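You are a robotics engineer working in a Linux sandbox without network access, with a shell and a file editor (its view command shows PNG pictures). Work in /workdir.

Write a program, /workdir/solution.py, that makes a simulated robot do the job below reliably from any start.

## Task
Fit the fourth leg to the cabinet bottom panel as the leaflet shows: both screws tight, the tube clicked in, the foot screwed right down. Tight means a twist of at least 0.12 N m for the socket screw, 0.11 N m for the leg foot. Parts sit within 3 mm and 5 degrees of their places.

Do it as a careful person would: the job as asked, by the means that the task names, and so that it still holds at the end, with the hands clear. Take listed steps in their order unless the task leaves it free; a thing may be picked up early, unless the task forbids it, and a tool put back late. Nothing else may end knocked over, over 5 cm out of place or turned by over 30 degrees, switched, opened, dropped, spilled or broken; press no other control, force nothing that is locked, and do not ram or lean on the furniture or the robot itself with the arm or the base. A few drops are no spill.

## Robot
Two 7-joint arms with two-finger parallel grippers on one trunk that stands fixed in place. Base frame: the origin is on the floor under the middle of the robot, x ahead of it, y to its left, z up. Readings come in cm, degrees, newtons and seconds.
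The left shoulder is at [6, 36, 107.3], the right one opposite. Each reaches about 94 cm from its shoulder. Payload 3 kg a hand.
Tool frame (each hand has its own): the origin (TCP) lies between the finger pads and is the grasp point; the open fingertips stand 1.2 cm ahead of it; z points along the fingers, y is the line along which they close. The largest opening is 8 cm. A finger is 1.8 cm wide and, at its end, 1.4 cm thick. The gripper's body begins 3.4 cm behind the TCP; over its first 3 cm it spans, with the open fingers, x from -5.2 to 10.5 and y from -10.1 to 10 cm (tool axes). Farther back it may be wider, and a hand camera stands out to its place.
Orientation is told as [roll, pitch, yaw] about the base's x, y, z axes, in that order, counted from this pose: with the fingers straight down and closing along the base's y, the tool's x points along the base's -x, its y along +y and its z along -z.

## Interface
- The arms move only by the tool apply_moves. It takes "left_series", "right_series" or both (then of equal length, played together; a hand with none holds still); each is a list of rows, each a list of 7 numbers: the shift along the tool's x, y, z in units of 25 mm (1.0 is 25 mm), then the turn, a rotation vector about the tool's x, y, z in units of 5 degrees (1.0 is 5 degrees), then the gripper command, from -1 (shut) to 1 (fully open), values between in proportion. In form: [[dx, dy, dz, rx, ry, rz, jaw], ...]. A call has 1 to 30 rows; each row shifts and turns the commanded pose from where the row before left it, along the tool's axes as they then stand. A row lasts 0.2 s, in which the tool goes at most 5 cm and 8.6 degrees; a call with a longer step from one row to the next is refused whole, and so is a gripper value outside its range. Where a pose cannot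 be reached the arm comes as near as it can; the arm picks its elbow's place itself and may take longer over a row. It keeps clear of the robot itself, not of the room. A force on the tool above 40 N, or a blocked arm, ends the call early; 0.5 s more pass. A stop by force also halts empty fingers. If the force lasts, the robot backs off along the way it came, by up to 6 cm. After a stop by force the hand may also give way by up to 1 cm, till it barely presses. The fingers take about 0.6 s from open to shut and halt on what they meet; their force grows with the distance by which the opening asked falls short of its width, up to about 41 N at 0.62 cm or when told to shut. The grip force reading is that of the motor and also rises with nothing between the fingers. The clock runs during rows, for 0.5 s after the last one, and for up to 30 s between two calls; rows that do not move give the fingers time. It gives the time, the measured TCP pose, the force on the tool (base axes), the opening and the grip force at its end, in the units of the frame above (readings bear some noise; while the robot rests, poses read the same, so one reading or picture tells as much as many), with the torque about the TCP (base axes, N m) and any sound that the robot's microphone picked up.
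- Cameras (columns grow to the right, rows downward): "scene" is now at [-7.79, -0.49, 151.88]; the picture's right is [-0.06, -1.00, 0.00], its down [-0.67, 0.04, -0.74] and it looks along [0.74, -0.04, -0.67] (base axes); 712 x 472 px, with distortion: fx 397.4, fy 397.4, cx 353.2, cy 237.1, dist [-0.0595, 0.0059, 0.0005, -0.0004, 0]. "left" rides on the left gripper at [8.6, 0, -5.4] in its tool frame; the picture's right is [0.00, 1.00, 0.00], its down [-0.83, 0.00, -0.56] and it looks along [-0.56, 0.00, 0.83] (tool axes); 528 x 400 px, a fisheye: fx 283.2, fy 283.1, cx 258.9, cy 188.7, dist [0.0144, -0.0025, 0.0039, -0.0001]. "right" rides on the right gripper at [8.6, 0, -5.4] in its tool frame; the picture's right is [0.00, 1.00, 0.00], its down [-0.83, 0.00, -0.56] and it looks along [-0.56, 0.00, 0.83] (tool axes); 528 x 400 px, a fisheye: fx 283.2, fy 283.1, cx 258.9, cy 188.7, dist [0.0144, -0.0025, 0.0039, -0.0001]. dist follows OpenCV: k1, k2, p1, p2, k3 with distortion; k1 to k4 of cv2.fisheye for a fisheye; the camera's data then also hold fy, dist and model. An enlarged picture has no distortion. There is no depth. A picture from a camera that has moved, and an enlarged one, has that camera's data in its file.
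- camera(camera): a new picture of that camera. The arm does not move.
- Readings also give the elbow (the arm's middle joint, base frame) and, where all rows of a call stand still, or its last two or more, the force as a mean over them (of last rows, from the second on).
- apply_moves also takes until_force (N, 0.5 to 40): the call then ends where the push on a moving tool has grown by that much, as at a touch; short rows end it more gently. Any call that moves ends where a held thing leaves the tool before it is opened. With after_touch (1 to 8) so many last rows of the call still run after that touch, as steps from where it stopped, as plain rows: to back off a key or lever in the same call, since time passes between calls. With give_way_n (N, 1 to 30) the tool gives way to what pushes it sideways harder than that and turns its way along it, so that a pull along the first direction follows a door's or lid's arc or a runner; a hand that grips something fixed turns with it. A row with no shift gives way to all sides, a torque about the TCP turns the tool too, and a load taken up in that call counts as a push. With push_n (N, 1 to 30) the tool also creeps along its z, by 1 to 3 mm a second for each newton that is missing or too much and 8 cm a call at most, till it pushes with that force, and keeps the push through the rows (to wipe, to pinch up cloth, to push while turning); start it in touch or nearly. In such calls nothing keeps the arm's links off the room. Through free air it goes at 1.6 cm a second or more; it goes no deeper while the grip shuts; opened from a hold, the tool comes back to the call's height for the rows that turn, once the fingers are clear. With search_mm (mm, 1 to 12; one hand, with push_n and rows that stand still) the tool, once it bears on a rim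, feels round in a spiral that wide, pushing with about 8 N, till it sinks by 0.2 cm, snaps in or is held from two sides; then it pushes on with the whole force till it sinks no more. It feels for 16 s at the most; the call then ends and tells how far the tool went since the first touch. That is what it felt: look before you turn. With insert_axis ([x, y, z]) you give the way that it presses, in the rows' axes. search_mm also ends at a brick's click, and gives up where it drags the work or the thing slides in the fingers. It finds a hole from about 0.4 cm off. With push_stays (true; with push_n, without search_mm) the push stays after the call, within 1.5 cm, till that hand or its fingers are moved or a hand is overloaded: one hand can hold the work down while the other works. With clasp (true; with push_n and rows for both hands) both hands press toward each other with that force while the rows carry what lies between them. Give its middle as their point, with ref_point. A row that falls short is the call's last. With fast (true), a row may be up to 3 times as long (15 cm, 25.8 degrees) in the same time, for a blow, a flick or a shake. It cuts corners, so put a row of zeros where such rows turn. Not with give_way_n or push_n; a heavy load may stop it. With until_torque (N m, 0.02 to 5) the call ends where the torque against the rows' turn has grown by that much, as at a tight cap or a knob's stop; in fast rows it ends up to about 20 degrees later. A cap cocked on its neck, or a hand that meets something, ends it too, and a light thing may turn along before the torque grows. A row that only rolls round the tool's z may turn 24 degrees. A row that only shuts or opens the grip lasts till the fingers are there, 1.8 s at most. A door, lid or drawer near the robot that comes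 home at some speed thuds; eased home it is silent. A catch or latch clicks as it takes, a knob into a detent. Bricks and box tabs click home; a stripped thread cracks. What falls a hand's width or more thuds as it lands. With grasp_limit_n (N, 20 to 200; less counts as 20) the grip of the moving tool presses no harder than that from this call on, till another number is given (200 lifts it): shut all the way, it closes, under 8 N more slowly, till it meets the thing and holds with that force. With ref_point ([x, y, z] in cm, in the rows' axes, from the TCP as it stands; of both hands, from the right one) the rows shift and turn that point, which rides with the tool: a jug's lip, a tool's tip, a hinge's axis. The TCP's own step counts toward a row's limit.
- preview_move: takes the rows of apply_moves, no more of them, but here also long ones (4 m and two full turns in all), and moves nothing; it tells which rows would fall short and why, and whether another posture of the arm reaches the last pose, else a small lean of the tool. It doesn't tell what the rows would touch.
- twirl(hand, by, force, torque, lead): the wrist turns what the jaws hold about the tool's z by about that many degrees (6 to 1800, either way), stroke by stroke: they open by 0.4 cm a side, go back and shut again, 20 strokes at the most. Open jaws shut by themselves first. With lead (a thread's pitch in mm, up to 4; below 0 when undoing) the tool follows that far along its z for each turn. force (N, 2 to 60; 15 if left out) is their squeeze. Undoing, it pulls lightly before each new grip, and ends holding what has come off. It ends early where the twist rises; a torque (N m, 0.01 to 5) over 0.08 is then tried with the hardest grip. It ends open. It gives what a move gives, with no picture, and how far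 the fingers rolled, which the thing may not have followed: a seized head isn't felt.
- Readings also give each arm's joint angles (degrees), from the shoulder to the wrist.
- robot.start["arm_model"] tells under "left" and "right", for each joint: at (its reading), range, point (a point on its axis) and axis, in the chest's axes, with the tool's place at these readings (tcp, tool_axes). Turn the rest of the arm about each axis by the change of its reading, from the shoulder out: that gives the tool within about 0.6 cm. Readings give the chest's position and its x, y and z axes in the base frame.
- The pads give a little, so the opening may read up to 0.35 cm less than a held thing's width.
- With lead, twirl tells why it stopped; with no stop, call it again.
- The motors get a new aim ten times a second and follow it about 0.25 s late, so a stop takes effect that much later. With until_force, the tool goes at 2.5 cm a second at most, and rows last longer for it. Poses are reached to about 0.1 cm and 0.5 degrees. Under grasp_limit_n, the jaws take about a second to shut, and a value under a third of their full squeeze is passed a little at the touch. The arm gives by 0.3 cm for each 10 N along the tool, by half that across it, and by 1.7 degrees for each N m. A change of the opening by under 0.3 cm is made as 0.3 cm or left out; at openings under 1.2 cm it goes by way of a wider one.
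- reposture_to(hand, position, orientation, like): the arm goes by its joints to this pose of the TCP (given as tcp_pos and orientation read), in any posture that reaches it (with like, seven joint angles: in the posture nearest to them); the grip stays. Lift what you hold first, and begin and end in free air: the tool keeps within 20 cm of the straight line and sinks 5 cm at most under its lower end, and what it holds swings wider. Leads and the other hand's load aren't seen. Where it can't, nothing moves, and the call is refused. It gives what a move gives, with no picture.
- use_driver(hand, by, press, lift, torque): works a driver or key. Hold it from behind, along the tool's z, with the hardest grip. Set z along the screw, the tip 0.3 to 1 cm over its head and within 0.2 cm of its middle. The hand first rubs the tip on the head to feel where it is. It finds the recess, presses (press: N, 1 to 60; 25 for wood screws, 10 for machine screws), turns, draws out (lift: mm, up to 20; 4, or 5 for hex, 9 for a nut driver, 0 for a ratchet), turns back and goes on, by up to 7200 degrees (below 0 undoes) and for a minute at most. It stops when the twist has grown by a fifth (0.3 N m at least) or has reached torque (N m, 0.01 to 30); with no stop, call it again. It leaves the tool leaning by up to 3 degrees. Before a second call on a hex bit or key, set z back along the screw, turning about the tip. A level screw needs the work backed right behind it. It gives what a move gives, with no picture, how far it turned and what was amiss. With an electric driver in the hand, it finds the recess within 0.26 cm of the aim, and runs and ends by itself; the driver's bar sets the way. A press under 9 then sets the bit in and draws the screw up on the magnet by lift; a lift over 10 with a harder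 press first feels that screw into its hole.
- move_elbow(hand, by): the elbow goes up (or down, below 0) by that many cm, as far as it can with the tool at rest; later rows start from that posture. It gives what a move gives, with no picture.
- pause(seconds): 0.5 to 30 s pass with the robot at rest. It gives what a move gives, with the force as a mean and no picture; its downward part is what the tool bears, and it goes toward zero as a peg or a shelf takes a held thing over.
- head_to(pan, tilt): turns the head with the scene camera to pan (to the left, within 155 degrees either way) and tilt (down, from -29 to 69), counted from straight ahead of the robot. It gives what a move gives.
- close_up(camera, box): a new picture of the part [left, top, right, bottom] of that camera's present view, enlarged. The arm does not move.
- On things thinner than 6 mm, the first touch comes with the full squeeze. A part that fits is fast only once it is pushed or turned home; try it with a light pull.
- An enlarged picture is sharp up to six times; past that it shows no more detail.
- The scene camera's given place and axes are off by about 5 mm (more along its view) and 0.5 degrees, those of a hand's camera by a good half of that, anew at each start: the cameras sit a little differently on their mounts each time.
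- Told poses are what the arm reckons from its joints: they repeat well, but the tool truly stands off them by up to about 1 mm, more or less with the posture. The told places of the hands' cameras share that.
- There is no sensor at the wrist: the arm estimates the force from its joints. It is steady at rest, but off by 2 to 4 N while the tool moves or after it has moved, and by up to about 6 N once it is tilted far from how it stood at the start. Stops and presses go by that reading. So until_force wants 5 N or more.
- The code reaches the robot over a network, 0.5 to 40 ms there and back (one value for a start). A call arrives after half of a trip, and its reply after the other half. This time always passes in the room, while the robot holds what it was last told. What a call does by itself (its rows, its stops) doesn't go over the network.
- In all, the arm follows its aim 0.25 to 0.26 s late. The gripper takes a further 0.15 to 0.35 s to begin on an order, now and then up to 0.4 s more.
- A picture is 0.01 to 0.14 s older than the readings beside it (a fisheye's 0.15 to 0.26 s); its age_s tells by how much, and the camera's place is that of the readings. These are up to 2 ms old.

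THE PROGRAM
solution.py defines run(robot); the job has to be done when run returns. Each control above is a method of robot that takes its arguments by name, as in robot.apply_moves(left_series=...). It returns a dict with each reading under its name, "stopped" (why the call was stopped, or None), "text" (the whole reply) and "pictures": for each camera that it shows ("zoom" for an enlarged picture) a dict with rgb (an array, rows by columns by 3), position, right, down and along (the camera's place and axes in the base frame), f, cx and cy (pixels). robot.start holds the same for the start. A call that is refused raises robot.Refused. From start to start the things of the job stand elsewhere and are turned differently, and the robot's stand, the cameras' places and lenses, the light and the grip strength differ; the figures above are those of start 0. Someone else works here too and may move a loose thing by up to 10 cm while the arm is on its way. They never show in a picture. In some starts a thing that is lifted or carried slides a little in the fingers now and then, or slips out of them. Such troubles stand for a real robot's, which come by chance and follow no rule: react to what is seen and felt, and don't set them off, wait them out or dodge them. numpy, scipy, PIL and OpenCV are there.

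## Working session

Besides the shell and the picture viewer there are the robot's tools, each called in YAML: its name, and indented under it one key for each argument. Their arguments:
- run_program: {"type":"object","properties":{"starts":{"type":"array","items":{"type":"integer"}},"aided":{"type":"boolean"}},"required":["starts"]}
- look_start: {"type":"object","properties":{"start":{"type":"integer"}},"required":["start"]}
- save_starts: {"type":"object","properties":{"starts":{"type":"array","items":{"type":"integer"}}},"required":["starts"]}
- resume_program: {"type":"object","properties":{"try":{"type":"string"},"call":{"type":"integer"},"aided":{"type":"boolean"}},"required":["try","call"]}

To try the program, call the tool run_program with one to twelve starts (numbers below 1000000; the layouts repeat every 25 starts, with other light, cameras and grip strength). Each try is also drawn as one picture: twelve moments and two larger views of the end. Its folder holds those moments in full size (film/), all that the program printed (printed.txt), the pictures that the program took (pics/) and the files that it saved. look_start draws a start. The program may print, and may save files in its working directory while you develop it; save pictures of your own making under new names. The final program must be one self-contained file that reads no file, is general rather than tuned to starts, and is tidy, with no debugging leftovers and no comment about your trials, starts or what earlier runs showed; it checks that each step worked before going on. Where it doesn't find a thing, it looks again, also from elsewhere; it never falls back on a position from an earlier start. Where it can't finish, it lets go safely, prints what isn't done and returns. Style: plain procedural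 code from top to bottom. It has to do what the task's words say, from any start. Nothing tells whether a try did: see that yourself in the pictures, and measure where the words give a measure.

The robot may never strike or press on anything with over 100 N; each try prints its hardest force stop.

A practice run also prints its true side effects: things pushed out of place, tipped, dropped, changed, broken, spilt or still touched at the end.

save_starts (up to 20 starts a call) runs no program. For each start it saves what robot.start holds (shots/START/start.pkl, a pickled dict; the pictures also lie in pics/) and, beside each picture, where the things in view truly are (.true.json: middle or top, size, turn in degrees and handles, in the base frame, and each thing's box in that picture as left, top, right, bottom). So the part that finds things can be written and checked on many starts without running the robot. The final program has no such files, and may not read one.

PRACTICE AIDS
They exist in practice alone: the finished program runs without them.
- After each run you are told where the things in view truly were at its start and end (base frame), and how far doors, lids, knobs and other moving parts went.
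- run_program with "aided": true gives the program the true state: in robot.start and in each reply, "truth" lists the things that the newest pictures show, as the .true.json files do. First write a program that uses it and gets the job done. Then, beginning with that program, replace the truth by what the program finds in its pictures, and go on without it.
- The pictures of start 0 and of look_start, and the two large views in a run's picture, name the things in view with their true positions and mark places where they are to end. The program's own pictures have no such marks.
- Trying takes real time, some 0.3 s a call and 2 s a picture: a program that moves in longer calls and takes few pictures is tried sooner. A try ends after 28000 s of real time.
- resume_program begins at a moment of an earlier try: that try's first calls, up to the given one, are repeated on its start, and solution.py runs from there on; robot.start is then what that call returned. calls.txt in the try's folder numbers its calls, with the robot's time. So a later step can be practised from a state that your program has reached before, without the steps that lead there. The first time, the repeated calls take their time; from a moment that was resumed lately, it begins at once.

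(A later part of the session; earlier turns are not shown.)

```bash
cd /workdir && cat src/e_handling.py src/f_job.py
```

```text
# ---------------------------------------------------------------- handling

STANDOFF = 10.0
ALL_ROUND = range(0, 360, 15)
# For each thing: the opening to come with, and the width that the fingers then find.
GRIPS = {'panel': (7.4, 5.05), 'driver': (8.0, 4.2), 'screw block': (6.2, 4.95), 'parts block': (7.4, 5.95),
         'screwdriver': (5.6, 3.0), 'socket': (6.8, 4.1), 'screw': (2.4, 0.95), 'tube': (5.2, 3.3), 'foot': (7.4, 5.05)}
# Each thing that fits the left hand from above is gripped at this height in its own frame.
GRIP_HEIGHT = {'socket': 2.0, 'screw': SCREW_LENGTH + 0.3, 'tube': TUBE_LENGTH / 2 - 1.7, 'foot': FOOT_HEIGHT - 0.2}


def grasps(hands, position, leans=(0,), yaws=ALL_ROUND, rolls=(0,), back=0.0):
    """Ways to grip a thing, as cost, hand and tool pose in the thing's frame. The first lean is the best."""
    return [(abs(abs(lean) - abs(leans[0])) / 8 + abs(roll) / 2, hand, pointing(position, yaw, lean, roll) @ shift(z=-back))
            for hand in hands for yaw in yaws for lean in leans for roll in rolls]


def from_above(name, leans=(0,)):
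    return grasps(['left'], (0, 0, GRIP_HEIGHT[name]), leans)


def side_grasps(hands, z, leans):
    """Ways to grip a rod across its axis, at that height in its own frame."""
    leans = [side * lean for lean in leans for side in (-1, 1)]
    return [(cost + 3 * back, hand, grasp) for back in (0.2, 0.5, 0.8)
            for cost, hand, grasp in grasps(hands, (0, 0, z), leans, np.arange(0, 360, 7.5), back=back)]


def carrying_grasps(name):
    """Ways to grip a thing in order to stand it somewhere else."""
    leans = (0, 15, -15, 30, -30, 45, -45)
    if name.endswith('block'):
        return [(cost + abs(x) / 3 + 2 * (z - 2.6), hand, grasp) for x in (0, -3.6, 3.6) for z in (2.6, 3.2)
                for cost, hand, grasp in grasps(SIDE, (x, 0, z), leans, (0, 180), (0, 7, -7, 14, -14, 21, -21))]
    if name == 'tube' and abs(PLACES[name][2, 2]) < 0.5:
        return [option for z in (0, -2.3, 2.3) for option in side_grasps(SIDE, z, (90, 75, 105, 60, 120, 45, 135))]
    if name == 'screwdriver':
        return side_grasps(SIDE, 0, (90, 75, 105, 60, 120))
    return grasps(SIDE, (0, 0, GRIP_HEIGHT[name]), leans + ((60, -60) if name == 'foot' else ()))


def holds(hand, name):
    return hand in HELD and HELD[hand][0] == name


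def grip_strain(hand, name, pose, standoff=STANDOFF):
    """The strain of coming to grip the thing, or of leaving it, with the tool at the pose."""
    poses = [pose @ shift(z=-back) for back in (0, 3, standoff)]
    return 6 * abs(pose[2, 1]) + strain(hand, poses, GRIPS[name][0], ignore=[name, 'screw block' if name == 'screw' else name])


def ranked_goals(hand, name, grasp, goals):
    """The goals, which are (cost, pose of the thing), as far as the hand can take the thing there."""
    reached = stretch(hand, np.array([goal for _, goal in goals]).reshape(-1, 4, 4) @ grasp) <= REACH
    return best_first(itertools.compress(goals, reached), lambda goal: grip_strain(hand, name, goal @ grasp, 3 if name == 'driver' else 6))


def ranked_grasps(name, pose, options, goals=None):
    """The grasps that are possible with the thing at the pose and, if there are goals, at one of these."""
    def penalty(option):
        hand, grasp = option
        cost = grip_strain(hand, name, pose @ grasp)
        if goals is not None and cost < np.inf:
            cost += next(ranked_goals(hand, name, grasp, goals), [np.inf])[0]
        return cost

    options = [option for option in options if (pose @ option[2])[2, 2] < -0.45]
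    return best_first([(cost + detour(hand, pose @ grasp @ shift(z=-STANDOFF)), (hand, grasp))
                       for cost, hand, grasp in options], penalty)


def grip(hand, name, pose, back):
    """Feel the way to the pose and shut the fingers there. If the thing is not there, go back again."""
    settle(hand, pose @ shift(z=-back))
    move(hand, pose, step=0.5, until_force=10)
    if distance(tool(hand), pose) < 0.5:
        set_opening(hand, 0)
        if abs(width(hand) - GRIPS[name][1]) < 0.45:
            return
        set_opening(hand, GRIPS[name][0])
    move(hand, pose @ shift(z=-back - 2))
    raise Trouble(f'the {hand} hand did not get hold of the {name}')


def take(name, options, goals=None, find=sight, rise=4.0):
    """Look at the thing from close by, grip it and lift it. Gives the hand, or None if no grasp is possible."""
    looked_from = None
    for _ in range(5):
        for _, (hand, grasp) in itertools.islice(ranked_grasps(name, PLACES[name], options, goals), 6):
            pose = PLACES[name] @ grasp
            standoff = pose @ shift(z=-STANDOFF)
            near = looked_from == hand and distance(tool(hand), standoff) < 4 and turn_between(tool(hand), standoff) < 35
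            park(OTHER[hand])
            OPENING[hand] = GRIPS[name][0]
            if travel(hand, standoff, then=[pose]):
                break
        else:
            return None
        if near:
            known = PLACES.pop(name)
            grip(hand, name, pose, 3)
            HELD[hand] = name, inv(grasp)
            if name not in GRIP_HEIGHT:
                HOMES.setdefault(name, known)
            if rise:
                move(hand, shift(z=rise) @ tool(hand), step=1.5)
            return hand
        find(hand, name)
        looked_from = hand
    raise Trouble(f'the {name} does not keep its place')


def release(hand, back=6.0):
    name, _ = HELD.pop(hand)
    set_opening(hand, GRIPS[name][0])
    move(hand, tool(hand) @ shift(z=-back), step=2)


def go_over(hand, goals, height):
    """Carry the load to that height over the best of the goals. Gives the goal, and the tool's pose for it."""
    name, in_hand = HELD[hand]
    park(OTHER[hand])
    goals = [(cost + detour(hand, goal @ inv(in_hand)), goal) for cost, goal in goals]
    for _, goal in itertools.islice(ranked_goals(hand, name, inv(in_hand), goals), 6):
        pose = goal @ inv(in_hand)
        if travel(hand, shift(z=height) @ pose, then=[pose]):
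            return goal, pose
    raise Trouble(f'the {hand} hand cannot take the {name} to its place')


def set_down(hand, goals):
    name, _ = HELD[hand]
    goal, pose = go_over(hand, goals, 2.0)
    move(hand, shift(z=-1.0) @ pose, step=0.4, until_force=6)
    if tool(hand)[2, 3] > pose[2, 3] + 1.0:
        move(hand, shift(z=4) @ pose)
        raise Trouble(f'something is in the way of the {name}')
    release(hand)
    PLACES[name] = goal


def free_spots(name, turns, extra_cost, stance=None):
    """Poses on the table, with costs, where the thing has room: its present stance or another, shifted and turned."""
    if stance is None:
        stance = shift(*-PLACES[name][:2, 3], -TABLE) @ PLACES[name]
    goals = []
    for spot in grid((EDGES['near'] + 2.6, 84), (EDGES['right'] + 3, EDGES['left'] - 3), 2.0):
        for angle in turns:
            goal = shift(*spot, TABLE) @ turn(Z, angle) @ stance
            points = apply(goal, thing_skin(name))
            if on_table(points, 1.0).all() and (extra := extra_cost(goal)) < np.inf:
                space = room(points, [name])
                if space > 0.8:
                    goals.append((extra + abs(angle) / 60 + 3 * max(2.5 - space, 0), goal))
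    return goals


def spots_for_left(name, grip_points):
    """Free spots where the left hand can come down on all these points of the upright thing."""
    here = PLACES.get(name, LEVEL)
    stance = STANCES[name][-1 if name == 'tube' else 0]
    tilt = here[:3, 2] * [1, 1, 0]
    upright = swing(here[:3, 2], Z) @ here if norm(tilt) > 0.5 else here
    stance = turn(Z, heading(upright[:3, 0])) @ stance

    def extra_cost(goal):
        if goal[1, 3] > max(here[1, 3], 0) + 24:
            return np.inf
        reached = max(stretch('left', pointing(point)) for point in apply(goal, grip_points)) < REACH - 1.7
        return distance(goal, here) / 20 if reached else np.inf

    def hand_room(point):
        poses = [(0, pointing(point, yaw)) for yaw in range(-180, 60, 45)]
        return next(best_first(poses, lambda pose: strain('left', [pose], GRIPS[name][0], ignore=[name])), [np.inf])[0]

    spots = free_spots(name, (0, -40, 40, -80, 80), extra_cost, stance)
    return [(cost + max(map(hand_room, apply(goal, grip_points))), goal) for cost, goal in spots]


def lift(name, goals):
    """Pick the thing up, with whichever hand can take it to one of the goals. Gives that hand, or None."""
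    return next((hand for hand in SIDE if holds(hand, name)), None) or take(name, carrying_grasps(name), goals)


def clear_away(name):
    """Stand a thing on the right, where it has room all round."""
    def extra_cost(goal):
        if stretch('right', pointing(goal[:3, 3])) > REACH - 5 or middle(SHAPES[name], goal)[1] > -20:
            return np.inf
        near = room(apply(goal, around(middle(SHAPES[name]), np.ptp(outline(SHAPES[name]), axis=0) / 2 + 2)), [name])
        return 3 * (3 - near) + (-goal[0, 2] if name == 'tube' else distance(goal, PLACES[name]) / 20)

    goals = free_spots(name, range(-180, 180, 45) if name == 'tube' else (0, -45, 45), extra_cost)
    hand = lift(name, goals)
    if hand:
        set_down(hand, goals)
    return bool(hand)


def carry(name, spots):
    """Stand the thing at the best of the goals that spots() gives. What hems it in is cleared away first."""
    goals = spots()
    hand = lift(name, goals)
    for other in ('foot', 'tube', 'parts block'):
        if not hand and other != name and other in PLACES and 'socket' in DONE:
            hemmed = gaps(apply(PLACES[name], thing_skin(name)), SHAPES[other], PLACES[other]).min() < 4
            if (hemmed or other == 'parts block') and clear_away(other):
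                goals = spots()
                hand = lift(name, goals)
    if not hand:
        raise Trouble(f'no hand can move the {name}')
    set_down(hand, goals)


def fetch(name, options, goals=None):
    """Get the thing into the left hand. If that hand cannot take it where it is, it is brought nearer first."""
    if not holds('right', name):
        ensure_known(name)
        if take(name, options, goals):
            return
    carry(name, lambda: spots_for_left(name, [(0, 0, GRIP_HEIGHT[name])]))
    if not take(name, options, goals):
        raise Trouble(f'the left hand cannot take the {name}')


def hand_over(giver, giving, taking, opening):
    """Pass the load to the other hand in the air, with the two tools at these poses."""
    taker, (name, in_hand) = OTHER[giver], HELD[giver]
    if distance(tool(giver), giving) > 1:
        park(taker)
        go(giver, giving)
    settle(giver, giving)
    OPENING[taker] = opening
    go(taker, taking @ shift(z=-7))
    grip(taker, name, taking, 4.5)
    HELD[taker] = name, inv(taking) @ giving @ in_hand
    release(giver, 7)
    park(giver)


def lower_into(goals, height, force, slack):
    """Lower the left hand's load from that height onto its goal, till it bears within slack of it.

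    Where it lands on a rim, it is tried a little to the side, first in the way that the camera judges worst.
    """
    goal, pose = go_over('left', goals, height + 1.5)
    for x, y in ((0, 0), (1, 0), (-1, 0), (0, 1), (0, -1), (2, 0), (-2, 0)):
        aim = shift(*(0.09 * (x * pose[:3, 0] + y * pose[:3, 1]))[:2]) @ pose
        settle('left', shift(z=height) @ aim)
        move('left', shift(z=-0.5) @ aim, step=0.15, until_force=force)
        if tool('left')[2, 3] < pose[2, 3] + slack:
            return goal
        move('left', shift(z=height) @ tool('left'))
    raise Trouble(f'the {HELD["left"][0]} does not go in')


def any_turn(pose):
    return [(0, pose @ turn(Z, yaw)) for yaw in range(0, 360, 10)]


# ---------------------------------------------------------------- the job

SCREW_SET = 1.9 - SCREW_LENGTH + 0.1          # height of a screw's tip over the panel when it stands in its hole
SCREWS = list(zip(('first screw', 'second screw'), SCREW_HOLES))
HAND_OVER = {}                                # the tools' poses when the driver changed hands


def find_things():
    survey()
    for name in loose(sum(SEARCH_ORDER, [])):
        ensure_known(name)
    align_head_camera()


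def seat_strain(panel):
    """How far the left arm is from its limit when it works upright at the seat."""
    points = apply(panel @ SEAT, [(x, 0, z) for x in (-3.3, 3.3) for z in (2, 24)])
    return max(stretch('left', pointing(point)) for point in points) - REACH


def sweep(goal):
    """The panel's poses on a straight way to the goal."""
    way = goal[:3, 3] - PLACES['panel'][:3, 3]
    return [shift(*way * share) @ PLACES['panel'] for share in (0.25, 0.5, 0.75, 1)]


def drag_panel(goal):
    """Slide the panel to the goal by one of its legs."""
    options = [option for x, y in FITTED
               for option in grasps(['left'], (x, y, PANEL_TOP + LEG_HEIGHT - 0.6), (0, 15, -15, 30, -30))]
    way = goal[:3, 3] - PLACES['panel'][:3, 3]
    moved = shift(*way) @ PLACES['panel']
    if not take('panel', options, [(0, moved)], find=lambda hand, name: None, rise=0):
        raise Trouble('the left hand cannot take the panel')
    try:
        move('left', shift(*way) @ tool('left'), step=0.8)
    finally:
        if 'left' in HELD:
            PLACES['panel'] = tool('left') @ HELD['left'][1]
            release('left')


def bring_panel():
    """If the seat is out of the left arm's reach, draw the panel nearer. The screwdriver may have to make room."""
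    ensure_known('panel')
    if seat_strain(PLACES['panel']) < -1.2:
        return

    def in_the_way(goal, name, pose):
        return min(gaps(apply(pose, thing_skin(name)), SHAPES['panel'], panel).min() for panel in sweep(goal)) < 1.2

    def penalty(goal):
        if seat_strain(goal) > -2.7 or not on_table(outline(SHAPES['panel'], goal), -4).all():
            return np.inf
        crowding = max(12 - outline(SHAPES['panel'], goal)[:, 1].min(), 0) * (distance(goal, PLACES['panel']) > 4)
        return crowding + sum((6 if name == 'screwdriver' else np.inf) for name, pose in PLACES.items()
                              if name != 'panel' and in_the_way(goal, name, pose))

    options = [(norm(way), shift(*way) @ PLACES['panel']) for way in grid((-24, 3), (-12, 13), 1.0)]
    _, goal = next(best_first(options, penalty), (0, None))
    if goal is None:
        raise Trouble('there is no room to bring the panel within reach')
    here = PLACES.get('screwdriver')
    if here is not None and in_the_way(goal, 'screwdriver', here):
        def extra_cost(spot):
            needed = -16 < middle(SHAPES['screwdriver'], spot)[1] < goal[1, 3]
            if spot[0, 3] > 74 or in_the_way(goal, 'screwdriver', spot):
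                return np.inf
            return distance(spot, here) / 20 + 10 * needed

        carry('screwdriver', lambda: free_spots('screwdriver', (0, -45, 45, -90, 90), extra_cost))
    drag_panel(goal)
    sight_seat()


def join_panel(name, part_count):
    """From now on the thing is a part of the panel."""
    DONE.append(name)
    PLACES.pop(name, None)
    SHAPES['panel'] = SHAPES['panel'][:2 + 4 * len(FITTED)] + leg(*SEAT[:3, 3])[:part_count]


def seat_socket():
    def goals():
        return [(0, seat()), (0, seat() @ turn(Z, 180))]

    ensure_known('panel')
    if not holds('left', 'socket'):
        fetch('socket', from_above('socket', (0, 12, -12, 24, -24)), goals())
    sight_seat()
    measure_load()
    _, pose = go_over('left', goals(), PEG + 1.5)
    settle('left', shift(z=PEG + 0.25) @ pose)
    follow('left', rows_along('left', [tool('left')] * 2), push_n=15, search_mm=4, insert_axis=list(-pose[2, :3]))
    if tool('left')[2, 3] > pose[2, 3] + 0.3:
        move('left', shift(z=3) @ pose)
        raise Trouble('the pegs of the socket did not go in')
    release('left')
    holes = seat()
    go_to_any('left', view_poses(holes[:3, 3], (4, 0, 11)))
    view = look('left', around(outline(SHAPES['socket'], holes), [1.2, 1.2, 0]))
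    pose, share = fit_socket(view, holes)
    if share < 0.5 or distance(pose, holes) > 0.2 or turn_between(pose, holes) > 3.5:
        PLACES['socket'] = pose
        raise Trouble('the socket does not sit in its holes')
    PLACES['panel'] = pose @ inv(SEAT)
    join_panel('socket', 2)


def take_screw(stand):
    def locate():
        ensure_known('screw block')
        PLACES['screw'] = PLACES['screw block'] @ shift(*stand)

    try:
        for _ in range(2):
            if not any(holds(hand, 'screw block') for hand in SIDE):
                locate()
                if take('screw', from_above('screw'), find=lambda hand, name: sight_screw(hand, stand)):
                    return
                del PLACES['screw']
            carry('screw block', lambda: spots_for_left('screw block', np.add(SCREW_STANDS, GRIP_HEIGHT['screw'] * Z)))
    finally:
        PLACES.pop('screw', None)
    raise Trouble('the left hand cannot take a screw')


def set_screws():
    """Stand both screws in their holes with the fingers."""
    for (screw, hole), stand in zip(SCREWS, SCREW_STANDS):
        if screw not in DONE:
            ensure_known('panel')
            if not holds('left', 'screw'):
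                take_screw(stand)
            sight_seat()
            measure_load()
            lower_into(any_turn(seat() @ shift(*hole) @ shift(z=SCREW_SET)), PLATE - SCREW_SET + 0.3, 5, 0.28)
            release('left')
            DONE.append(screw)


def put_back(name):
    if name not in HOMES:
        return
    if not any(holds(hand, name) for hand in SIDE):
        ensure_known(name)
    home = HOMES[name]
    if name == 'panel':
        drag_panel(home)
    else:
        carry(name, lambda: [(0, home)])
    del HOMES[name]


def fetch_driver():
    """The right hand draws the driver from its block, from the side, and the left one takes it from behind."""
    if not holds('right', 'driver'):
        ensure_known('driver')
        facing = wrap(heading(PLACES['driver'][:3, 0]), 90)
        options = [(abs(yaw - facing) / 10, 'right', pointing((0, 0, 14.6), yaw, 62)) for yaw in range(-20, 41, 5)]
        options = [(cost, hand, shift(*unit(grasp[:3, 2] * [1, 1, 0]) * -0.8) @ grasp) for cost, hand, grasp in options]

        def find(hand, name):
            sight(hand, name)
            PLACES[name] = shift(*PLACES[name][:3, 3])

        PLACES['driver'] = shift(*PLACES['driver'][:3, 3])
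        if not take('driver', options, find=find, rise=9):
            raise Trouble('the right hand cannot take the driver')
        HAND_OVER['drawn'] = tool('right')
    giving = pointing((69, 10, 103), 35, 62)
    taking = pointing(apply(giving @ HELD['right'][1], [0, 0, 19.8]), 35 - 180)
    hand_over('right', giving, taking, 8)
    measure_load()
    HAND_OVER.update(right=giving, driver=taking @ HELD['left'][1])


def drive_screws():
    if not holds('left', 'driver'):
        fetch_driver()
    for screw, hole in SCREWS:
        if f'{screw} tight' not in DONE:
            ensure_known('panel')
            sight_seat()
            measure_load()
            head = seat() @ shift(*hole) @ shift(z=SCREW_SET + SCREW_LENGTH)
            _, pose = go_over('left', any_turn(shift(z=0.55) @ head), 2)
            settle('left', pose)
            reply = command('use_driver', hand='left', by=3600, press=15, lift=4)
            tip = (tool('left') @ HELD['left'][1])[2, 3]
            move('left', shift(z=4) @ tool('left'), step=1)
            if 'twist' not in (reply['stopped'] or '') or tip > head[2, 3] - 0.7:
                raise Trouble(f'the {screw} was not driven home: {reply["stopped"]}')
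            DONE.append(f'{screw} tight')


def return_driver():
    """Hand the driver back as it was handed over, and lower it into its hole."""
    if holds('left', 'driver'):
        measure_load()
        hand_over('left', HAND_OVER['driver'] @ inv(HELD['left'][1]), HAND_OVER['right'], 8)
    if not holds('right', 'driver'):
        raise Trouble('no hand holds the driver')
    drawn = HAND_OVER['drawn']
    go('right', drawn)
    settle('right', shift(z=-2) @ drawn)
    if move('right', shift(z=-4) @ drawn, step=0.3, until_force=7):
        follow('right', rows_along('right', [tool('right')] * 2), push_n=9, search_mm=10, insert_axis=list(-drawn[2, :3]))
    move('right', shift(z=drawn[2, 3] - 9.3 - tool('right')[2, 3]) @ tool('right'), step=0.5, until_force=12)
    if tool('right')[2, 3] > drawn[2, 3] - 7.5:
        move('right', drawn, step=1)
        raise Trouble('the driver does not go into its block')
    release('right', 9)
    PLACES['driver'] = HOMES.pop('driver')
    park('right')


def fetch_tube():
    """Get the tube into the left hand, by its countersunk end."""
    if not holds('right', 'tube'):
        ensure_known('tube')
        if distance(PLACES['tube'], HAND_OVER.get('tube', LEVEL)) > 1:
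            face_tube()
        if PLACES['tube'][2, 2] > 0.5:
            return fetch('tube', from_above('tube'))
        # The left hand will come to the free end, so the camera may be on that side only where it leans well away.
        options = [option for option in side_grasps(['right'], -2.3, (110, 100, 120, 90, 80, 70))
                   if option[2][2, 0] < 0 or option[2][2, 2] > 0.1]
        if not (take('tube', options) or clear_away('tube') and take('tube', options)):
            raise Trouble('the right hand cannot take the tube')
    in_hand = HELD['right'][1]
    lean = angle_between(in_hand[:3, 2], -Z) / 2
    taking = pointing((62, 6, 94.5), -90, lean)
    givings = [taking @ inv(pointing((0, 0, GRIP_HEIGHT['tube']), yaw)) @ inv(in_hand) for yaw in np.arange(0, 360, 7.5)]
    hand_over('right', min(givings, key=lambda giving: giving[2, 2]), taking, 7)


def click_tube():
    ensure_known('panel')
    if not holds('left', 'tube'):
        fetch_tube()
    sight_seat()
    measure_load()
    home = seat() @ shift(z=PLATE + TUBE_LENGTH / 2)
    lower_into(any_turn(shift(z=0.25) @ home), BOSS - PLATE + 0.1, 8, 0.8)
    reply = follow('left', rows_along('left', [shift(z=-0.1 * row) @ tool('left') for row in range(1, 17)]), until_force=28)
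    if 'snap' not in reply.get('heard', ''):
        move('left', shift(z=5) @ tool('left'), step=0.5)
        HELD['left'] = 'tube', HELD['left'][1] @ turn(Y, 180)
        raise Trouble('the tube did not click in')
    release('left')
    join_panel('tube', 3)


def screw_foot():
    ensure_known('panel')
    if 'foot' not in DONE:
        if not holds('left', 'foot'):
            fetch('foot', from_above('foot'))
        sight_seat()
        measure_load()
        lower_into(any_turn(seat() @ shift(z=TUBE_TOP - 0.6)), 0.9, 6, 0.25)
        height = (tool('left') @ HELD['left'][1])[2, 3] + GRIP_HEIGHT['foot']
        del HELD['left']
        join_panel('foot', 4)
        set_opening('left', 6.2)
        settle('left', pointing((*seat()[:2, 3], height), present_posture('left')[3]))
    for _ in range(5):
        reply = command('twirl', hand='left', by=1800, force=20, torque=0.22, lead=3)
        if 'torque' in (reply['stopped'] or ''):
            break
    top = tool('left')[2, 3] + FOOT_HEIGHT - GRIP_HEIGHT['foot']
    set_opening('left', 7.4)
    move('left', shift(z=6) @ tool('left'))
    if 'torque' not in (reply['stopped'] or '') or top > seat()[2, 3] + LEG_HEIGHT + 0.5:
        raise Trouble(f'the foot is not screwed down: {reply["stopped"]}')


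STEPS = [
    ('find the things', find_things),
    ('bring the panel within reach', bring_panel),
    ('measure the seat', calibrate_hand_camera),
    ('seat the socket', seat_socket),
    ('stand the screws in their holes', set_screws),
    ('put the screw block back', lambda: put_back('screw block')),
    ('drive the screws', drive_screws),
    ('put the driver back', return_driver),
    ('click the tube in', click_tube),
    ('screw the foot down', screw_foot),
    ('put the parts block back', lambda: put_back('parts block')),
    ('put the panel back', lambda: put_back('panel')),
    ('put the screwdriver back', lambda: put_back('screwdriver')),
]


def attempt(step):
    """Do a step; after trouble, try it again from what is then seen. Gives True if it is done."""
    for _ in range(4):
        try:
            step()
            return True
        except Trouble as trouble:
            print('Trouble:', trouble)
    return False


def start(robot):
    READINGS.update(robot.start, robot=robot)
    for hand in SIDE:
        LENSES[hand] = robot.start['pictures'][hand]
        MOUNTS[hand] = inv(tool(hand)) @ camera_pose(LENSES[hand])
    command('head_to', pan=0, tilt=42)
    LENSES['scene'] = command('camera', camera='scene')['pictures']['scene']


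def run(robot):
    start(robot)
    for number, (_, step) in enumerate(STEPS):
        if not attempt(step):
            print('Not done:', '; '.join(name for name, _ in STEPS[number:]))
            break
    for hand in SIDE:
        attempt(lambda: park(hand))
```

```bash
cd /workdir && cat dev/z_debug.py dev/build.py; ls runs | tail -12; ls runs/023_start106 runs/023_start106/pics
```

```text
# ======== development harness
import pickle, traceback, base64, time
np.set_printoptions(precision=2, suppress=True, linewidth=220)
_N = {'calls': 0, 'truth': [], 'replies': []}
_KEYS = 'PLACES HELD HOMES DONE EDGES FAULTS MOUNTS LENSES OPENING HAND_OVER'.split()
_NAMES = {'panel': 'cabinet bottom panel', 'driver': 'electric cross screwdriver', 'tool block': 'tool block', 'parts block': 'leg parts block',
          'screw block': 'screw block', 'screwdriver': 'cross screwdriver', 'socket': 'leg socket', 'foot': 'leg foot', 'tube': 'leg tube', 'screw': 'socket screw'}
def _log(*a):
    with open('log.txt', 'a') as f: f.write(' '.join(map(str, a)) + '\n')
def _state():
    s = {k: globals()[k] for k in _KEYS}
    s['LENSES'] = {c: {k: (v.shape if k == 'rgb' else v) for k, v in l.items()} for c, l in LENSES.items()}
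    s['panel'] = len(SHAPES['panel']); s['READINGS'] = {k: v for k, v in READINGS.items() if k.startswith(('left_', 'right_', 'time'))}
    return pickle.dumps(s)
def _restore(b):
    s = pickle.loads(b)
    for k in _KEYS:
        o = globals()[k]; o.clear(); o.extend(s[k]) if isinstance(o, list) else o.update(s[k])
    for l in LENSES.values(): l['rgb'] = np.zeros(l['rgb'], np.uint8)
    SHAPES['panel'] = (SHAPES['panel'][:14] + leg(*SEAT[:3, 3]))[:s['panel']]; READINGS.update(s['READINGS'])
def _err(name, pose):
    ts = [t for t in _N['truth'] if t['name'] == _NAMES.get(name)]
    if not ts: return ''
    c = apply(pose, [0, 0, .85]) if name == 'socket' else middle(SHAPES[name], pose)
    t = min(ts, key=lambda t: norm(c - t['centre']))
    return f"{name} err {c - t['centre']} tilt {angle_between(pose[:3, 2], Z):.1f}/{t.get('tilt')} yaw {wrap(heading(pose[:3, 0]) - t.get('yaw', 0), 180):.1f}"
_command = command
def command(name, **k):
    r = _command(name, **k); _N['calls'] += 1
    if 'truth' in r and r.get('pictures'): _N['truth'] = r['truth']
    _N['replies'].append((_N['calls'], name, k, {a: ({c: {x: y for x, y in p.items() if x != 'rgb'} for c, p in b.items()} if a == 'pictures' else b) for a, b in r.items() if a != 'text'}, _state() if name == 'close_up' else None))
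    fr = '>'.join(f.name for f in traceback.extract_stack()[:-1] if f.name in globals() and f.name not in ('run', 'attempt', 'follow', '_run') and f.name[0] != '_')
    h = k.get('hand') or ('left' if 'left_series' in k else 'right' if 'right_series' in k else None)
    if name != 'pause' and (name != 'preview_move' or len(r) > 4 and any('short' in x for x in r)):
        s = f"{_N['calls']} t{READINGS['time_s']:.0f} {fr} {name if name != 'apply_moves' else ''}"
        if h and name != 'preview_move': s += f" {h[0].upper()} {np.array(READINGS[h + '_tcp_pos'])} {np.round(READINGS[h + '_orientation']).astype(int)} F{np.round(READINGS[h + '_force']).astype(int)} w{width(h)} j7 {READINGS[h + '_joint angles'][6]:.0f}"
        s += ''.join(f" |{x}: {str(r[x])[:110]}" for x in r if (x in ('heard', 'turned', 'fingers rolled') or 'reach' in x or 'short' in x or 'went' in x or x == 'stopped') and r[x])
        _log(s)
    return r
def _watch(fn, after):
    f = globals()[fn]
    def _w(*a, **k):
        r = f(*a, **k); after(r, *a, **k); return r
    globals()[fn] = _w
_watch('notice', lambda r, *a: [_log('  # seen', _err(n, PLACES[n])) for n in r[0]])
_watch('sight_screw', lambda r, *a: _log('  # screw', _err('screw', PLACES['screw'])))
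_watch('fit_outline', lambda r, *a: _log('  # outline share %.2f' % r[1]))
_watch('sight_holes', lambda r: _log('  # seat', seat()[:3, 3], '%.2f' % heading(seat()[:3, 0])))
_watch('sight_seat', lambda r, *a: _log('  # seat', seat()[:3, 3], '%.2f' % heading(seat()[:3, 0]), _err('socket', seat()) if 'socket' in DONE else ''))
_watch('measure_load', lambda r: _log('  # load', HELD['left'][1][:3, 3], HELD['left'][1][:3, 2], _err(HELD['left'][0], tool('left') @ HELD['left'][1])))
_watch('calibrate_hand_camera', lambda r: _log('  # fault', FAULTS['left'][:3, 3], turn_vector(FAULTS['left']), seat()[:3, 3]))
STEPS[2] = STEPS[2][0], calibrate_hand_camera
_print = print
def print(*a): _print(f"[{_N['calls']}]", *a); _log('  #!', *a)
_attempt = attempt
def attempt(step):
    names = [n for n, s in STEPS if s is step]
    if names:
        _log('#STEP', names[0], 'call', _N['calls']); open(f"state_{_N['calls']}_{_ALL.index(names[0])}.pkl", 'wb').write(_state())
    return _attempt(step)
_ALL = [n for n, _ in STEPS]
_run = run
def run(robot):
    global start
    if _RESUME:
        _N['calls'] = _RESUME[0]
        def start(robot): _restore(base64.b64decode(_RESUME[2])); READINGS['robot'] = robot
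    STEPS[:] = STEPS[_RESUME[1] if _RESUME else 0:_LAST]
    try: _run(robot)
    except Exception: print(traceback.format_exc()[-900:])
    pickle.dump(_N['replies'], open('replies.pkl', 'wb'))
"""build.py [last step count] [state pickle]  -> solution.py with harness;  build.py final -> clean"""
import sys,glob,base64,re,os
src=''.join(open(f).read() for f in sorted(glob.glob('/workdir/src/[a-f]_*.py')))
a=sys.argv[1:]
if a!=['final']:
    res=None
    if len(a)>1: c,i=map(int,re.findall(r'\d+',os.path.basename(a[1]))); res=(c,i,base64.b64encode(open(a[1],'rb').read()).decode())
    src+=open('/workdir/dev/z_debug.py').read()+f"_LAST = {a[0] if a else 99}\n_RESUME = {res!r}\n"
compile(src,'s','exec'); open('/workdir/solution.py','w').write(src)
022_start41
022_start42
022_start43
022_start44
022_start45
022_start46
022_start47
022_start48
023_start102
023_start104
023_start106
023_start110
runs/023_start106:
calls.txt
film
film.png
log.txt
pics
printed.txt
replies.pkl
solution.py
state_11_1.pkl
state_11_2.pkl
state_27_3.pkl
state_2_0.pkl
state_65_4.pkl

runs/023_start106/pics:
000_left.json
000_left.png
000_right.json
000_right.png
000_scene.json
000_scene.png
002_scene.json
002_scene.png
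008_zoom.json
008_zoom.png
013_zoom.json
013_zoom.png
017_zoom.json
017_zoom.png
022_zoom.json
022_zoom.png
027_zoom.json
027_zoom.png
031_zoom.json
031_zoom.png
036_zoom.json
036_zoom.png
041_zoom.json
041_zoom.png
056_zoom.json
056_zoom.png
061_zoom.json
061_zoom.png
076_zoom.json
076_zoom.png
080_zoom.json
080_zoom.png
102_zoom.json
102_zoom.png
117_zoom.json
117_zoom.png
121_zoom.json
121_zoom.png
136_zoom.json
136_zoom.png
151_zoom.json
151_zoom.png
155_zoom.json
155_zoom.png
160_zoom.json
160_zoom.png
164_zoom.json
164_zoom.png
169_zoom.json
169_zoom.png
173_zoom.json
173_zoom.png
177_zoom.json
177_zoom.png
182_zoom.json
182_zoom.png
```

```bash
cd /workdir && cat runs/023_start106/log.txt | cut -c1-210 | head -190
```

```text
1 t1 start head_to
2 t1 start camera
#STEP find the things call 2
4 t4 find_things>survey>park>go>travel  L [ 40.07  54.92 104.01] [0 0 0] F[-1  1  2] w8.0 j7 -22
6 t6 find_things>survey>park>go>travel  R [ 39.91 -55.   103.97] [0 0 0] F[-1  1  0] w8.0 j7 -22
7 t6 find_things>survey>look close_up
9 t12 find_things>align_head_camera>go_to_any>travel  L [74.06 16.2  94.88] [0 0 0] F[-1  1  2] w8.0 j7 18
11 t13 find_things>align_head_camera>sight_holes>look close_up
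  # seat [73.3  15.89 75.9 ] -92.41
#STEP bring the panel within reach call 11
#STEP measure the seat call 11
13 t14 calibrate_hand_camera>go>travel  L [75.97 12.29 92.85] [ 0  0 10] F[-1  1  1] w8.0 j7 29
15 t15 calibrate_hand_camera>sight_holes>look close_up
  # seat [73.37 15.89 75.9 ] -92.49
17 t18 calibrate_hand_camera>go>travel  L [73.38 15.72 80.82] [ 0  0 10] F[1 2 3] w8.0 j7 28
19 t18 calibrate_hand_camera>sight_holes>look close_up
  # seat [73.37 15.9  75.9 ] -92.52
21 t24 calibrate_hand_camera>go>travel  L [73.26 15.99 80.92] [   0    0 -170] F[0 0 1] w8.0 j7 -135
23 t25 calibrate_hand_camera>sight_holes>look close_up
  # seat [73.07 16.49 75.9 ] -92.60
25 t26 calibrate_hand_camera>go>travel  L [70.54 19.48 92.77] [   0    0 -170] F[0 2 1] w8.0 j7 -140
27 t27 calibrate_hand_camera>sight_holes>look close_up
  # seat [73.05 16.47 75.9 ] -92.45
  # fault [ 0.3  -0.07 -0.04] [ 0.04  0.06 -0.09] [73.21 16.19 75.9 ]
#STEP seat the socket call 27
29 t30 seat_socket>fetch>take>travel  L [68.31 -5.44 89.15] [   0    0 -166] F[-1 -1  2] w6.8 j7 -118
31 t32 seat_socket>fetch>take>sight>look close_up
  # seen screw block err [ 0.06 -0.01  0.  ] tilt 0.0/0 yaw 0.1
  # seen socket err [ 0.02 -0.11  0.05] tilt 0.0/0 yaw 1.0
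33 t36 seat_socket>fetch>take>travel  L [67.71 -5.91 89.06] [  0   0 -85] F[0 2 1] w6.8 j7 -41
35 t37 seat_socket>fetch>take>sight>look close_up
  # seen screw block err [0.12 0.07 0.  ] tilt 0.0/0 yaw 0.5
  # seen socket err [ 0.13 -0.16  0.05] tilt 0.0/0 yaw 0.5
  # seen foot err [ 0.14 -0.12  0.05] tilt 0.0/0 yaw 16.3
37 t39 seat_socket>fetch>take>travel  L [67.74 -6.   88.89] [  0   0 -86] F[0 1 2] w6.8 j7 -41
38 t40 seat_socket>fetch>take>grip>settle>move  L [67.79 -6.02 82.  ] [  0   0 -86] F[1 1 1] w6.8 j7 -41
39 t41 seat_socket>fetch>take>grip>settle>move  L [67.92 -6.   82.02] [  0   0 -86] F[0 1 0] w6.8 j7 -41
40 t41 seat_socket>fetch>take>grip>settle>move  L [67.83 -5.88 82.06] [  0   0 -86] F[ 1 -1  0] w6.8 j7 -41
41 t42 seat_socket>fetch>take>grip>settle>move  L [67.81 -5.96 81.96] [  0   0 -86] F[1 0 1] w6.8 j7 -41
42 t44 seat_socket>fetch>take>grip>move  L [67.84 -5.97 79.  ] [  0   0 -86] F[0 1 2] w6.8 j7 -41
43 t46 seat_socket>fetch>take>grip>set_opening  L [67.85 -5.97 79.06] [  0   0 -86] F[0 0 2] w4.15 j7 -41
44 t47 seat_socket>fetch>take>move  L [67.87 -5.93 82.97] [  0   0 -86] F[0 0 0] w4.15 j7 -41
46 t48 seat_socket>sight_seat>go_to_any>travel  L [73.05 12.11 86.93] [  0   0 -90] F[0 0 1] w4.15 j7 -60
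48 t49 seat_socket>sight_seat>sight_holes>look close_up
  # seat [73.23 16.2  75.9 ] -92.31
  # seat [73.23 16.2  75.9 ] -92.31 
50 t51 seat_socket>measure_load>go_to_any>travel  L [82.43 30.37 79.84] [  0   0 -90] F[1 0 0] w4.15 j7 -78
52 t52 seat_socket>measure_load>look close_up
  # outline share 0.93
  # load [ 0.1  -0.06  2.11] [ 0.01  0.   -1.  ] socket err [-0.05 -0.05 -0.04] tilt 0.9/0 yaw 0.3
54 t54 seat_socket>go_over>travel  L [73.32 16.1  80.52] [  0   1 -92] F[0 2 1] w4.12 j7 -63
55 t55 seat_socket>settle>move  L [73.3  16.03 79.14] [  0   1 -93] F[2 1 1] w4.12 j7 -63
56 t56 seat_socket>settle>move  L [73.3  16.02 79.12] [  0   1 -92] F[1 0 1] w4.12 j7 -62
57 t56 seat_socket>settle>move  L [73.21 16.11 79.2 ] [  0   1 -92] F[1 1 0] w4.12 j7 -63
58 t57 seat_socket>settle>move  L [73.24 16.1  79.09] [  0   1 -92] F[0 1 0] w4.12 j7 -62
59 t60 seat_socket  L [73.17 16.03 77.95] [  0   1 -92] F[0 2 3] w4.12 j7 -62 |stopped: stopped in row 2 (left hand): it sank and bears again, or is held from two sides; the commanded pose is now th |the left t
60 t61 seat_socket>release>set_opening  L [73.17 16.04 77.95] [  0   1 -92] F[0 2 3] w6.83 j7 -62
61 t63 seat_socket>release>move  L [73.22 15.98 83.88] [  0   1 -92] F[-1  1  1] w6.83 j7 -64
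63 t64 seat_socket>go_to_any>travel  L [73.18 12.19 86.97] [  0   0 -90] F[-1  2  1] w6.83 j7 -60
65 t65 seat_socket>look close_up
  # outline share 0.85
#STEP stand the screws in their holes call 65
67 t69 set_screws>take_screw>carry>lift>take>travel  L [77.23  1.98 86.48] [   7    0 -101] F[-1  1  0] w6.22 j7 -64
69 t70 set_screws>take_screw>carry>lift>take>sight>look close_up
  # seen screw block err [0.11 0.03 0.  ] tilt 0.0/0 yaw 0.4
  # seen tube err [ 0.25 -0.41  0.  ] tilt 90.0/90 yaw 34.3
71 t72 set_screws>take_screw>carry>lift>take>travel  L [77.27  1.91 86.54] [   7    0 -102] F[0 1 1] w6.22 j7 -65
72 t73 set_screws>take_screw>carry>lift>take>grip>settle>move  L [78.15  1.81 79.64] [   7    0 -101] F[-1  0 -1] w6.22 j7 -65
73 t74 set_screws>take_screw>carry>lift>take>grip>settle>move  L [78.05  1.84 79.56] [   7    0 -102] F[-1  0  0] w6.22 j7 -66
74 t75 set_screws>take_screw>carry>lift>take>grip>settle>move  L [78.06  1.86 79.55] [   7    0 -101] F[-1  0  0] w6.22 j7 -65
75 t75 set_screws>take_screw>carry>lift>take>grip>settle>move  L [78.06  1.85 79.56] [   7    0 -101] F[-1  0  0] w6.22 j7 -65
76 t77 set_screws>take_screw>carry>lift>take>grip>move  L [78.38  1.71 76.62] [   7    0 -102] F[0 1 2] w6.22 j7 -66
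77 t79 set_screws>take_screw>carry>lift>take>grip>set_opening  L [78.36  1.72 76.62] [   7    0 -102] F[0 1 2] w5.0 j7 -66
78 t80 set_screws>take_screw>carry>lift>take>move  L [78.44  1.78 80.56] [   7    0 -102] F[-1  1 -1] w5.0 j7 -66
80 t82 set_screws>take_screw>carry>set_down>go_over>travel  L [60.72  6.02 78.61] [   7    0 -101] F[2 2 2] w5.0 j7 -49
81 t84 set_screws>take_screw>carry>set_down>move  L [60.86  6.03 76.61] [   7    0 -101] F[0 2 4] w5.0 j7 -49 |stopped: stopped in row 7 (left hand): the force on the tool changed by as much as was asked; the c
82 t85 set_screws>take_screw>carry>set_down>release>set_opening  L [60.85  6.03 76.6 ] [   7    0 -101] F[0 2 3] w6.2 j7 -49
83 t86 set_screws>take_screw>carry>set_down>release>move  L [60.1   6.25 82.53] [   7    0 -101] F[-2  0 -1] w6.2 j7 -51
85 t87 set_screws>take_screw>take>travel  L [59.63  0.18 88.61] [   0    0 -101] F[0 0 2] w2.4 j7 -54
87 t88 set_screws>take_screw>take>sight_screw>sight>look close_up
  # seen parts block err [0.16 0.   0.  ] tilt 0.0/0 yaw 0.5
  # seen screw block err [ 0.08 -0.02  0.  ] tilt 0.0/0 yaw 0.5
  # screw screw err [ 0.15  0.01 -0.05] tilt 0.0/1 yaw 0.5
89 t89 set_screws>take_screw>take>travel  L [59.9   0.11 88.61] [   0    0 -101] F[-1  1  1] w2.4 j7 -54
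90 t90 set_screws>take_screw>take>grip>settle>move  L [59.86  0.05 81.56] [   0    0 -101] F[-2  1  2] w2.4 j7 -52
91 t91 set_screws>take_screw>take>grip>settle>move  L [59.81  0.15 81.68] [   0    0 -102] F[-1  0  1] w2.4 j7 -53
92 t92 set_screws>take_screw>take>grip>settle>move  L [59.86  0.16 81.54] [   0    0 -101] F[-1  1  1] w2.4 j7 -51
93 t93 set_screws>take_screw>take>grip>settle>move  L [59.83  0.04 81.67] [   0    0 -102] F[-1  1  0] w2.4 j7 -52
94 t94 set_screws>take_screw>take>grip>move  L [59.86  0.11 78.53] [   0    0 -102] F[1 1 3] w2.4 j7 -51
95 t96 set_screws>take_screw>take>grip>set_opening  L [59.87  0.12 78.54] [   0    0 -102] F[1 1 3] w0.95 j7 -51
96 t97 set_screws>take_screw>take>move  L [59.84  0.15 82.55] [   0    0 -102] F[2 0 1] w0.95 j7 -53
98 t98 set_screws>sight_seat>go_to_any>travel  L [72.18 12.28 87.  ] [   0    0 -105] F[-2  0  0] w0.95 j7 -72
100 t100 set_screws>sight_seat>look close_up
  # outline share 0.82
  # seat [73.25 16.22 75.9 ] -92.32 socket err [ 0.05 -0.08  0.05] tilt 0.0/0 yaw 0.7
102 t102 set_screws>measure_load>go_to_any>travel  L [82.43 30.24 80.24] [  0   0 -90] F[-1  0  0] w0.95 j7 -78
104 t103 set_screws>measure_load>look close_up
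  # outline share 0.62
  # load [-0.03 -0.14  2.37] [ 0.01  0.01 -1.  ] screw err [-0.08  0.1  -0.08] tilt 0.8/5 yaw -0.3
106 t104 set_screws>lower_into>go_over>travel  L [73.43 19.59 80.57] [  1   0 -92] F[-1  2  2] w0.95 j7 -66
107 t105 set_screws>lower_into>settle>move  L [73.54 19.54 79.09] [  0   0 -92] F[-1  1  2] w0.95 j7 -66
108 t106 set_screws>lower_into>settle>move  L [73.53 19.51 79.03] [  0   0 -92] F[-2  0  2] w0.95 j7 -66
109 t107 set_screws>lower_into>settle>move  L [73.54 19.53 79.05] [  1   0 -92] F[-3  0  2] w0.95 j7 -66
110 t107 set_screws>lower_into>settle>move  L [73.44 19.52 79.05] [  0   0 -92] F[-2  0  2] w0.95 j7 -66
111 t109 set_screws>lower_into>move  L [73.5  19.53 78.21] [  1   0 -92] F[-3  1  1] w0.95 j7 -66 |stopped: stopped in row 8 (left hand): the force on the tool passed its limit at 40 N (the readings are from af
112 t110 set_screws>release>set_opening  L [73.55 19.5  78.19] [  1   0 -92] F[-2  1  1] w2.45 j7 -66
113 t112 set_screws>release>move  L [73.44 19.46 84.21] [  1   0 -92] F[1 2 1] w2.45 j7 -67
115 t113 set_screws>take_screw>take>travel  L [60.91  4.97 88.62] [  0   0 -86] F[0 1 1] w2.45 j7 -46
117 t114 set_screws>take_screw>take>sight_screw>sight>look close_up
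  # seen parts block err [ 0.11 -0.03  0.  ] tilt 0.0/0 yaw -0.0
  # seen screw block err [ 0.09 -0.03  0.  ] tilt 0.0/0 yaw 0.6
  # screw screw err [ 0.37 -0.01 -0.05] tilt 0.0/16 yaw 2.6
119 t115 set_screws>take_screw>take>travel  L [61.29  4.89 88.5 ] [  0   0 -86] F[-1  0  1] w2.45 j7 -46
120 t116 set_screws>take_screw>take>grip>settle>move  L [61.29  4.91 81.69] [  0   0 -86] F[0 1 3] w2.45 j7 -44
121 t117 set_screws>take_screw>take>grip>settle>move  L [61.27  4.92 81.58] [  0   0 -86] F[0 1 3] w2.45 j7 -43
122 t118 set_screws>take_screw>take>grip>settle>move  L [61.3   4.83 81.58] [  0   0 -86] F[0 2 2] w2.45 j7 -43
123 t119 set_screws>take_screw>take>grip>settle>move  L [61.28  4.94 81.59] [  0   0 -86] F[0 0 2] w2.45 j7 -43
124 t120 set_screws>take_screw>take>grip>move  L [61.27  4.82 78.65] [  0   0 -87] F[-1  0  2] w2.45 j7 -43
125 t121 set_screws>take_screw>take>grip>set_opening  L [61.27  4.84 78.62] [  0   0 -87] F[-1 -1  2] w0.95 j7 -43
126 t122 set_screws>take_screw>take>move  L [61.24  4.91 82.65] [  0   0 -87] F[-1  1  0] w0.95 j7 -44
128 t124 set_screws>sight_seat>go_to_any>travel  L [73.3  12.14 86.95] [  0   0 -90] F[ 0  0 -1] w0.95 j7 -60
130 t125 set_screws>sight_seat>look close_up
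  # outline share 0.89
  # seat [73.54 16.12 75.9 ] -92.08 socket err [ 0.04 -0.08  0.05] tilt 0.0/0 yaw -0.1
132 t127 set_screws>measure_load>go_to_any>travel  L [82.74 30.03 80.26] [  0   0 -90] F[0 1 0] w0.95 j7 -78
134 t128 set_screws>measure_load>look close_up
  # outline share 0.14
  #! Trouble: the screw does not show in the fingers as it should
136 t130 set_screws>sight_seat>go_to_any>travel  L [73.48 12.14 86.97] [  0   0 -90] F[1 0 2] w0.95 j7 -61
138 t131 set_screws>sight_seat>look close_up
  # outline share 0.85
  # seat [73.54 16.12 75.9 ] -92.08 socket err [ 0.04 -0.08  0.05] tilt 0.0/0 yaw -0.1
140 t133 set_screws>measure_load>go_to_any>travel  L [82.76 30.22 80.37] [  0   0 -90] F[-1  1  2] w0.95 j7 -78
142 t134 set_screws>measure_load>look close_up
  # outline share 0.00
  #! Trouble: the screw does not show in the fingers as it should
144 t136 set_screws>sight_seat>go_to_any>travel  L [73.57 12.15 86.92] [  0   0 -90] F[0 1 1] w0.95 j7 -60
146 t137 set_screws>sight_seat>look close_up
  # outline share 0.86
  # seat [73.55 16.12 75.9 ] -92.11 socket err [ 0.05 -0.08  0.05] tilt 0.0/0 yaw -0.1
148 t139 set_screws>measure_load>go_to_any>travel  L [82.75 30.22 80.36] [  0   0 -90] F[0 0 0] w0.95 j7 -78
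150 t140 set_screws>measure_load>look close_up
  # outline share 0.12
  #! Trouble: the screw does not show in the fingers as it should
152 t142 set_screws>sight_seat>go_to_any>travel  L [73.49 12.19 86.91] [  0   0 -90] F[0 2 0] w0.95 j7 -61
154 t143 set_screws>sight_seat>look close_up
  # outline share 0.83
  # seat [73.56 16.11 75.9 ] -92.10 socket err [ 0.06 -0.09  0.05] tilt 0.0/0 yaw -0.1
156 t145 set_screws>measure_load>go_to_any>travel  L [82.66 30.15 80.29] [  0   0 -90] F[0 0 2] w0.95 j7 -78
158 t146 set_screws>measure_load>look close_up
  # outline share 0.14
  #! Trouble: the screw does not show in the fingers as it should
  #! Not done: stand the screws in their holes
160 t150 park>go>travel  L [ 40.03  54.93 104.14] [  0   0 -90] F[1 0 1] w0.95 j7 -122
```

```bash
cd /workdir && cat dev/sheet.py; P=runs/023_start106/pics; python3 dev/sheet.py my/a.png 4 400 $P/102_zoom.png $P/117_zoom.png $P/121_zoom.png $P/136_zoom.png $P/151_zoom.png $P/155_zoom.png $P/164_zoom.png $P/173_zoom.png; cat runs/023_start106/printed.txt; grep -n "close_up" runs/023_start106/calls.txt | head -30
```

```text
import sys,cv2,numpy as np
out,cols,w=sys.argv[1],int(sys.argv[2]),int(sys.argv[3])
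ims=[]
for f in sys.argv[4:]:
    im=cv2.imread(f); h=int(w*0.76)
    s=min(w/im.shape[1],h/im.shape[0]); im=cv2.resize(im,None,fx=s,fy=s,interpolation=cv2.INTER_AREA)
    c=np.zeros((h,w,3),np.uint8); c[:im.shape[0],:im.shape[1]]=im[:h,:w]
    cv2.putText(c,f.split('/')[-1][:-4],(4,14),0,.45,(0,255,255),1); ims.append(c)
while len(ims)%cols: ims.append(ims[0]*0)
cv2.imwrite(out,np.vstack([np.hstack(ims[i:i+cols]) for i in range(0,len(ims),cols)]))
[134] Trouble: the screw does not show in the fingers as it should
[142] Trouble: the screw does not show in the fingers as it should
[150] Trouble: the screw does not show in the fingers as it should
[158] Trouble: the screw does not show in the fingers as it should
[158] Not done: stand the screws in their holes
7:7 6.4 s close_up
11:11 13.2 s close_up
15:15 15.4 s close_up
19:19 18.5 s close_up
23:23 24.8 s close_up
27:27 27.1 s close_up
31:31 31.6 s close_up
35:35 37.2 s close_up
48:48 49.3 s close_up
52:52 52.3 s close_up
65:65 65.4 s close_up
69:69 69.6 s close_up
87:87 88.3 s close_up
100:100 99.6 s close_up
104:104 102.9 s close_up
117:117 114.5 s close_up
130:130 124.9 s close_up
134:134 127.9 s close_up
138:138 131.0 s close_up
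142:142 134.0 s close_up
146:146 136.8 s close_up
150:150 139.9 s close_up
154:154 142.8 s close_up
158:158 145.8 s close_up
```

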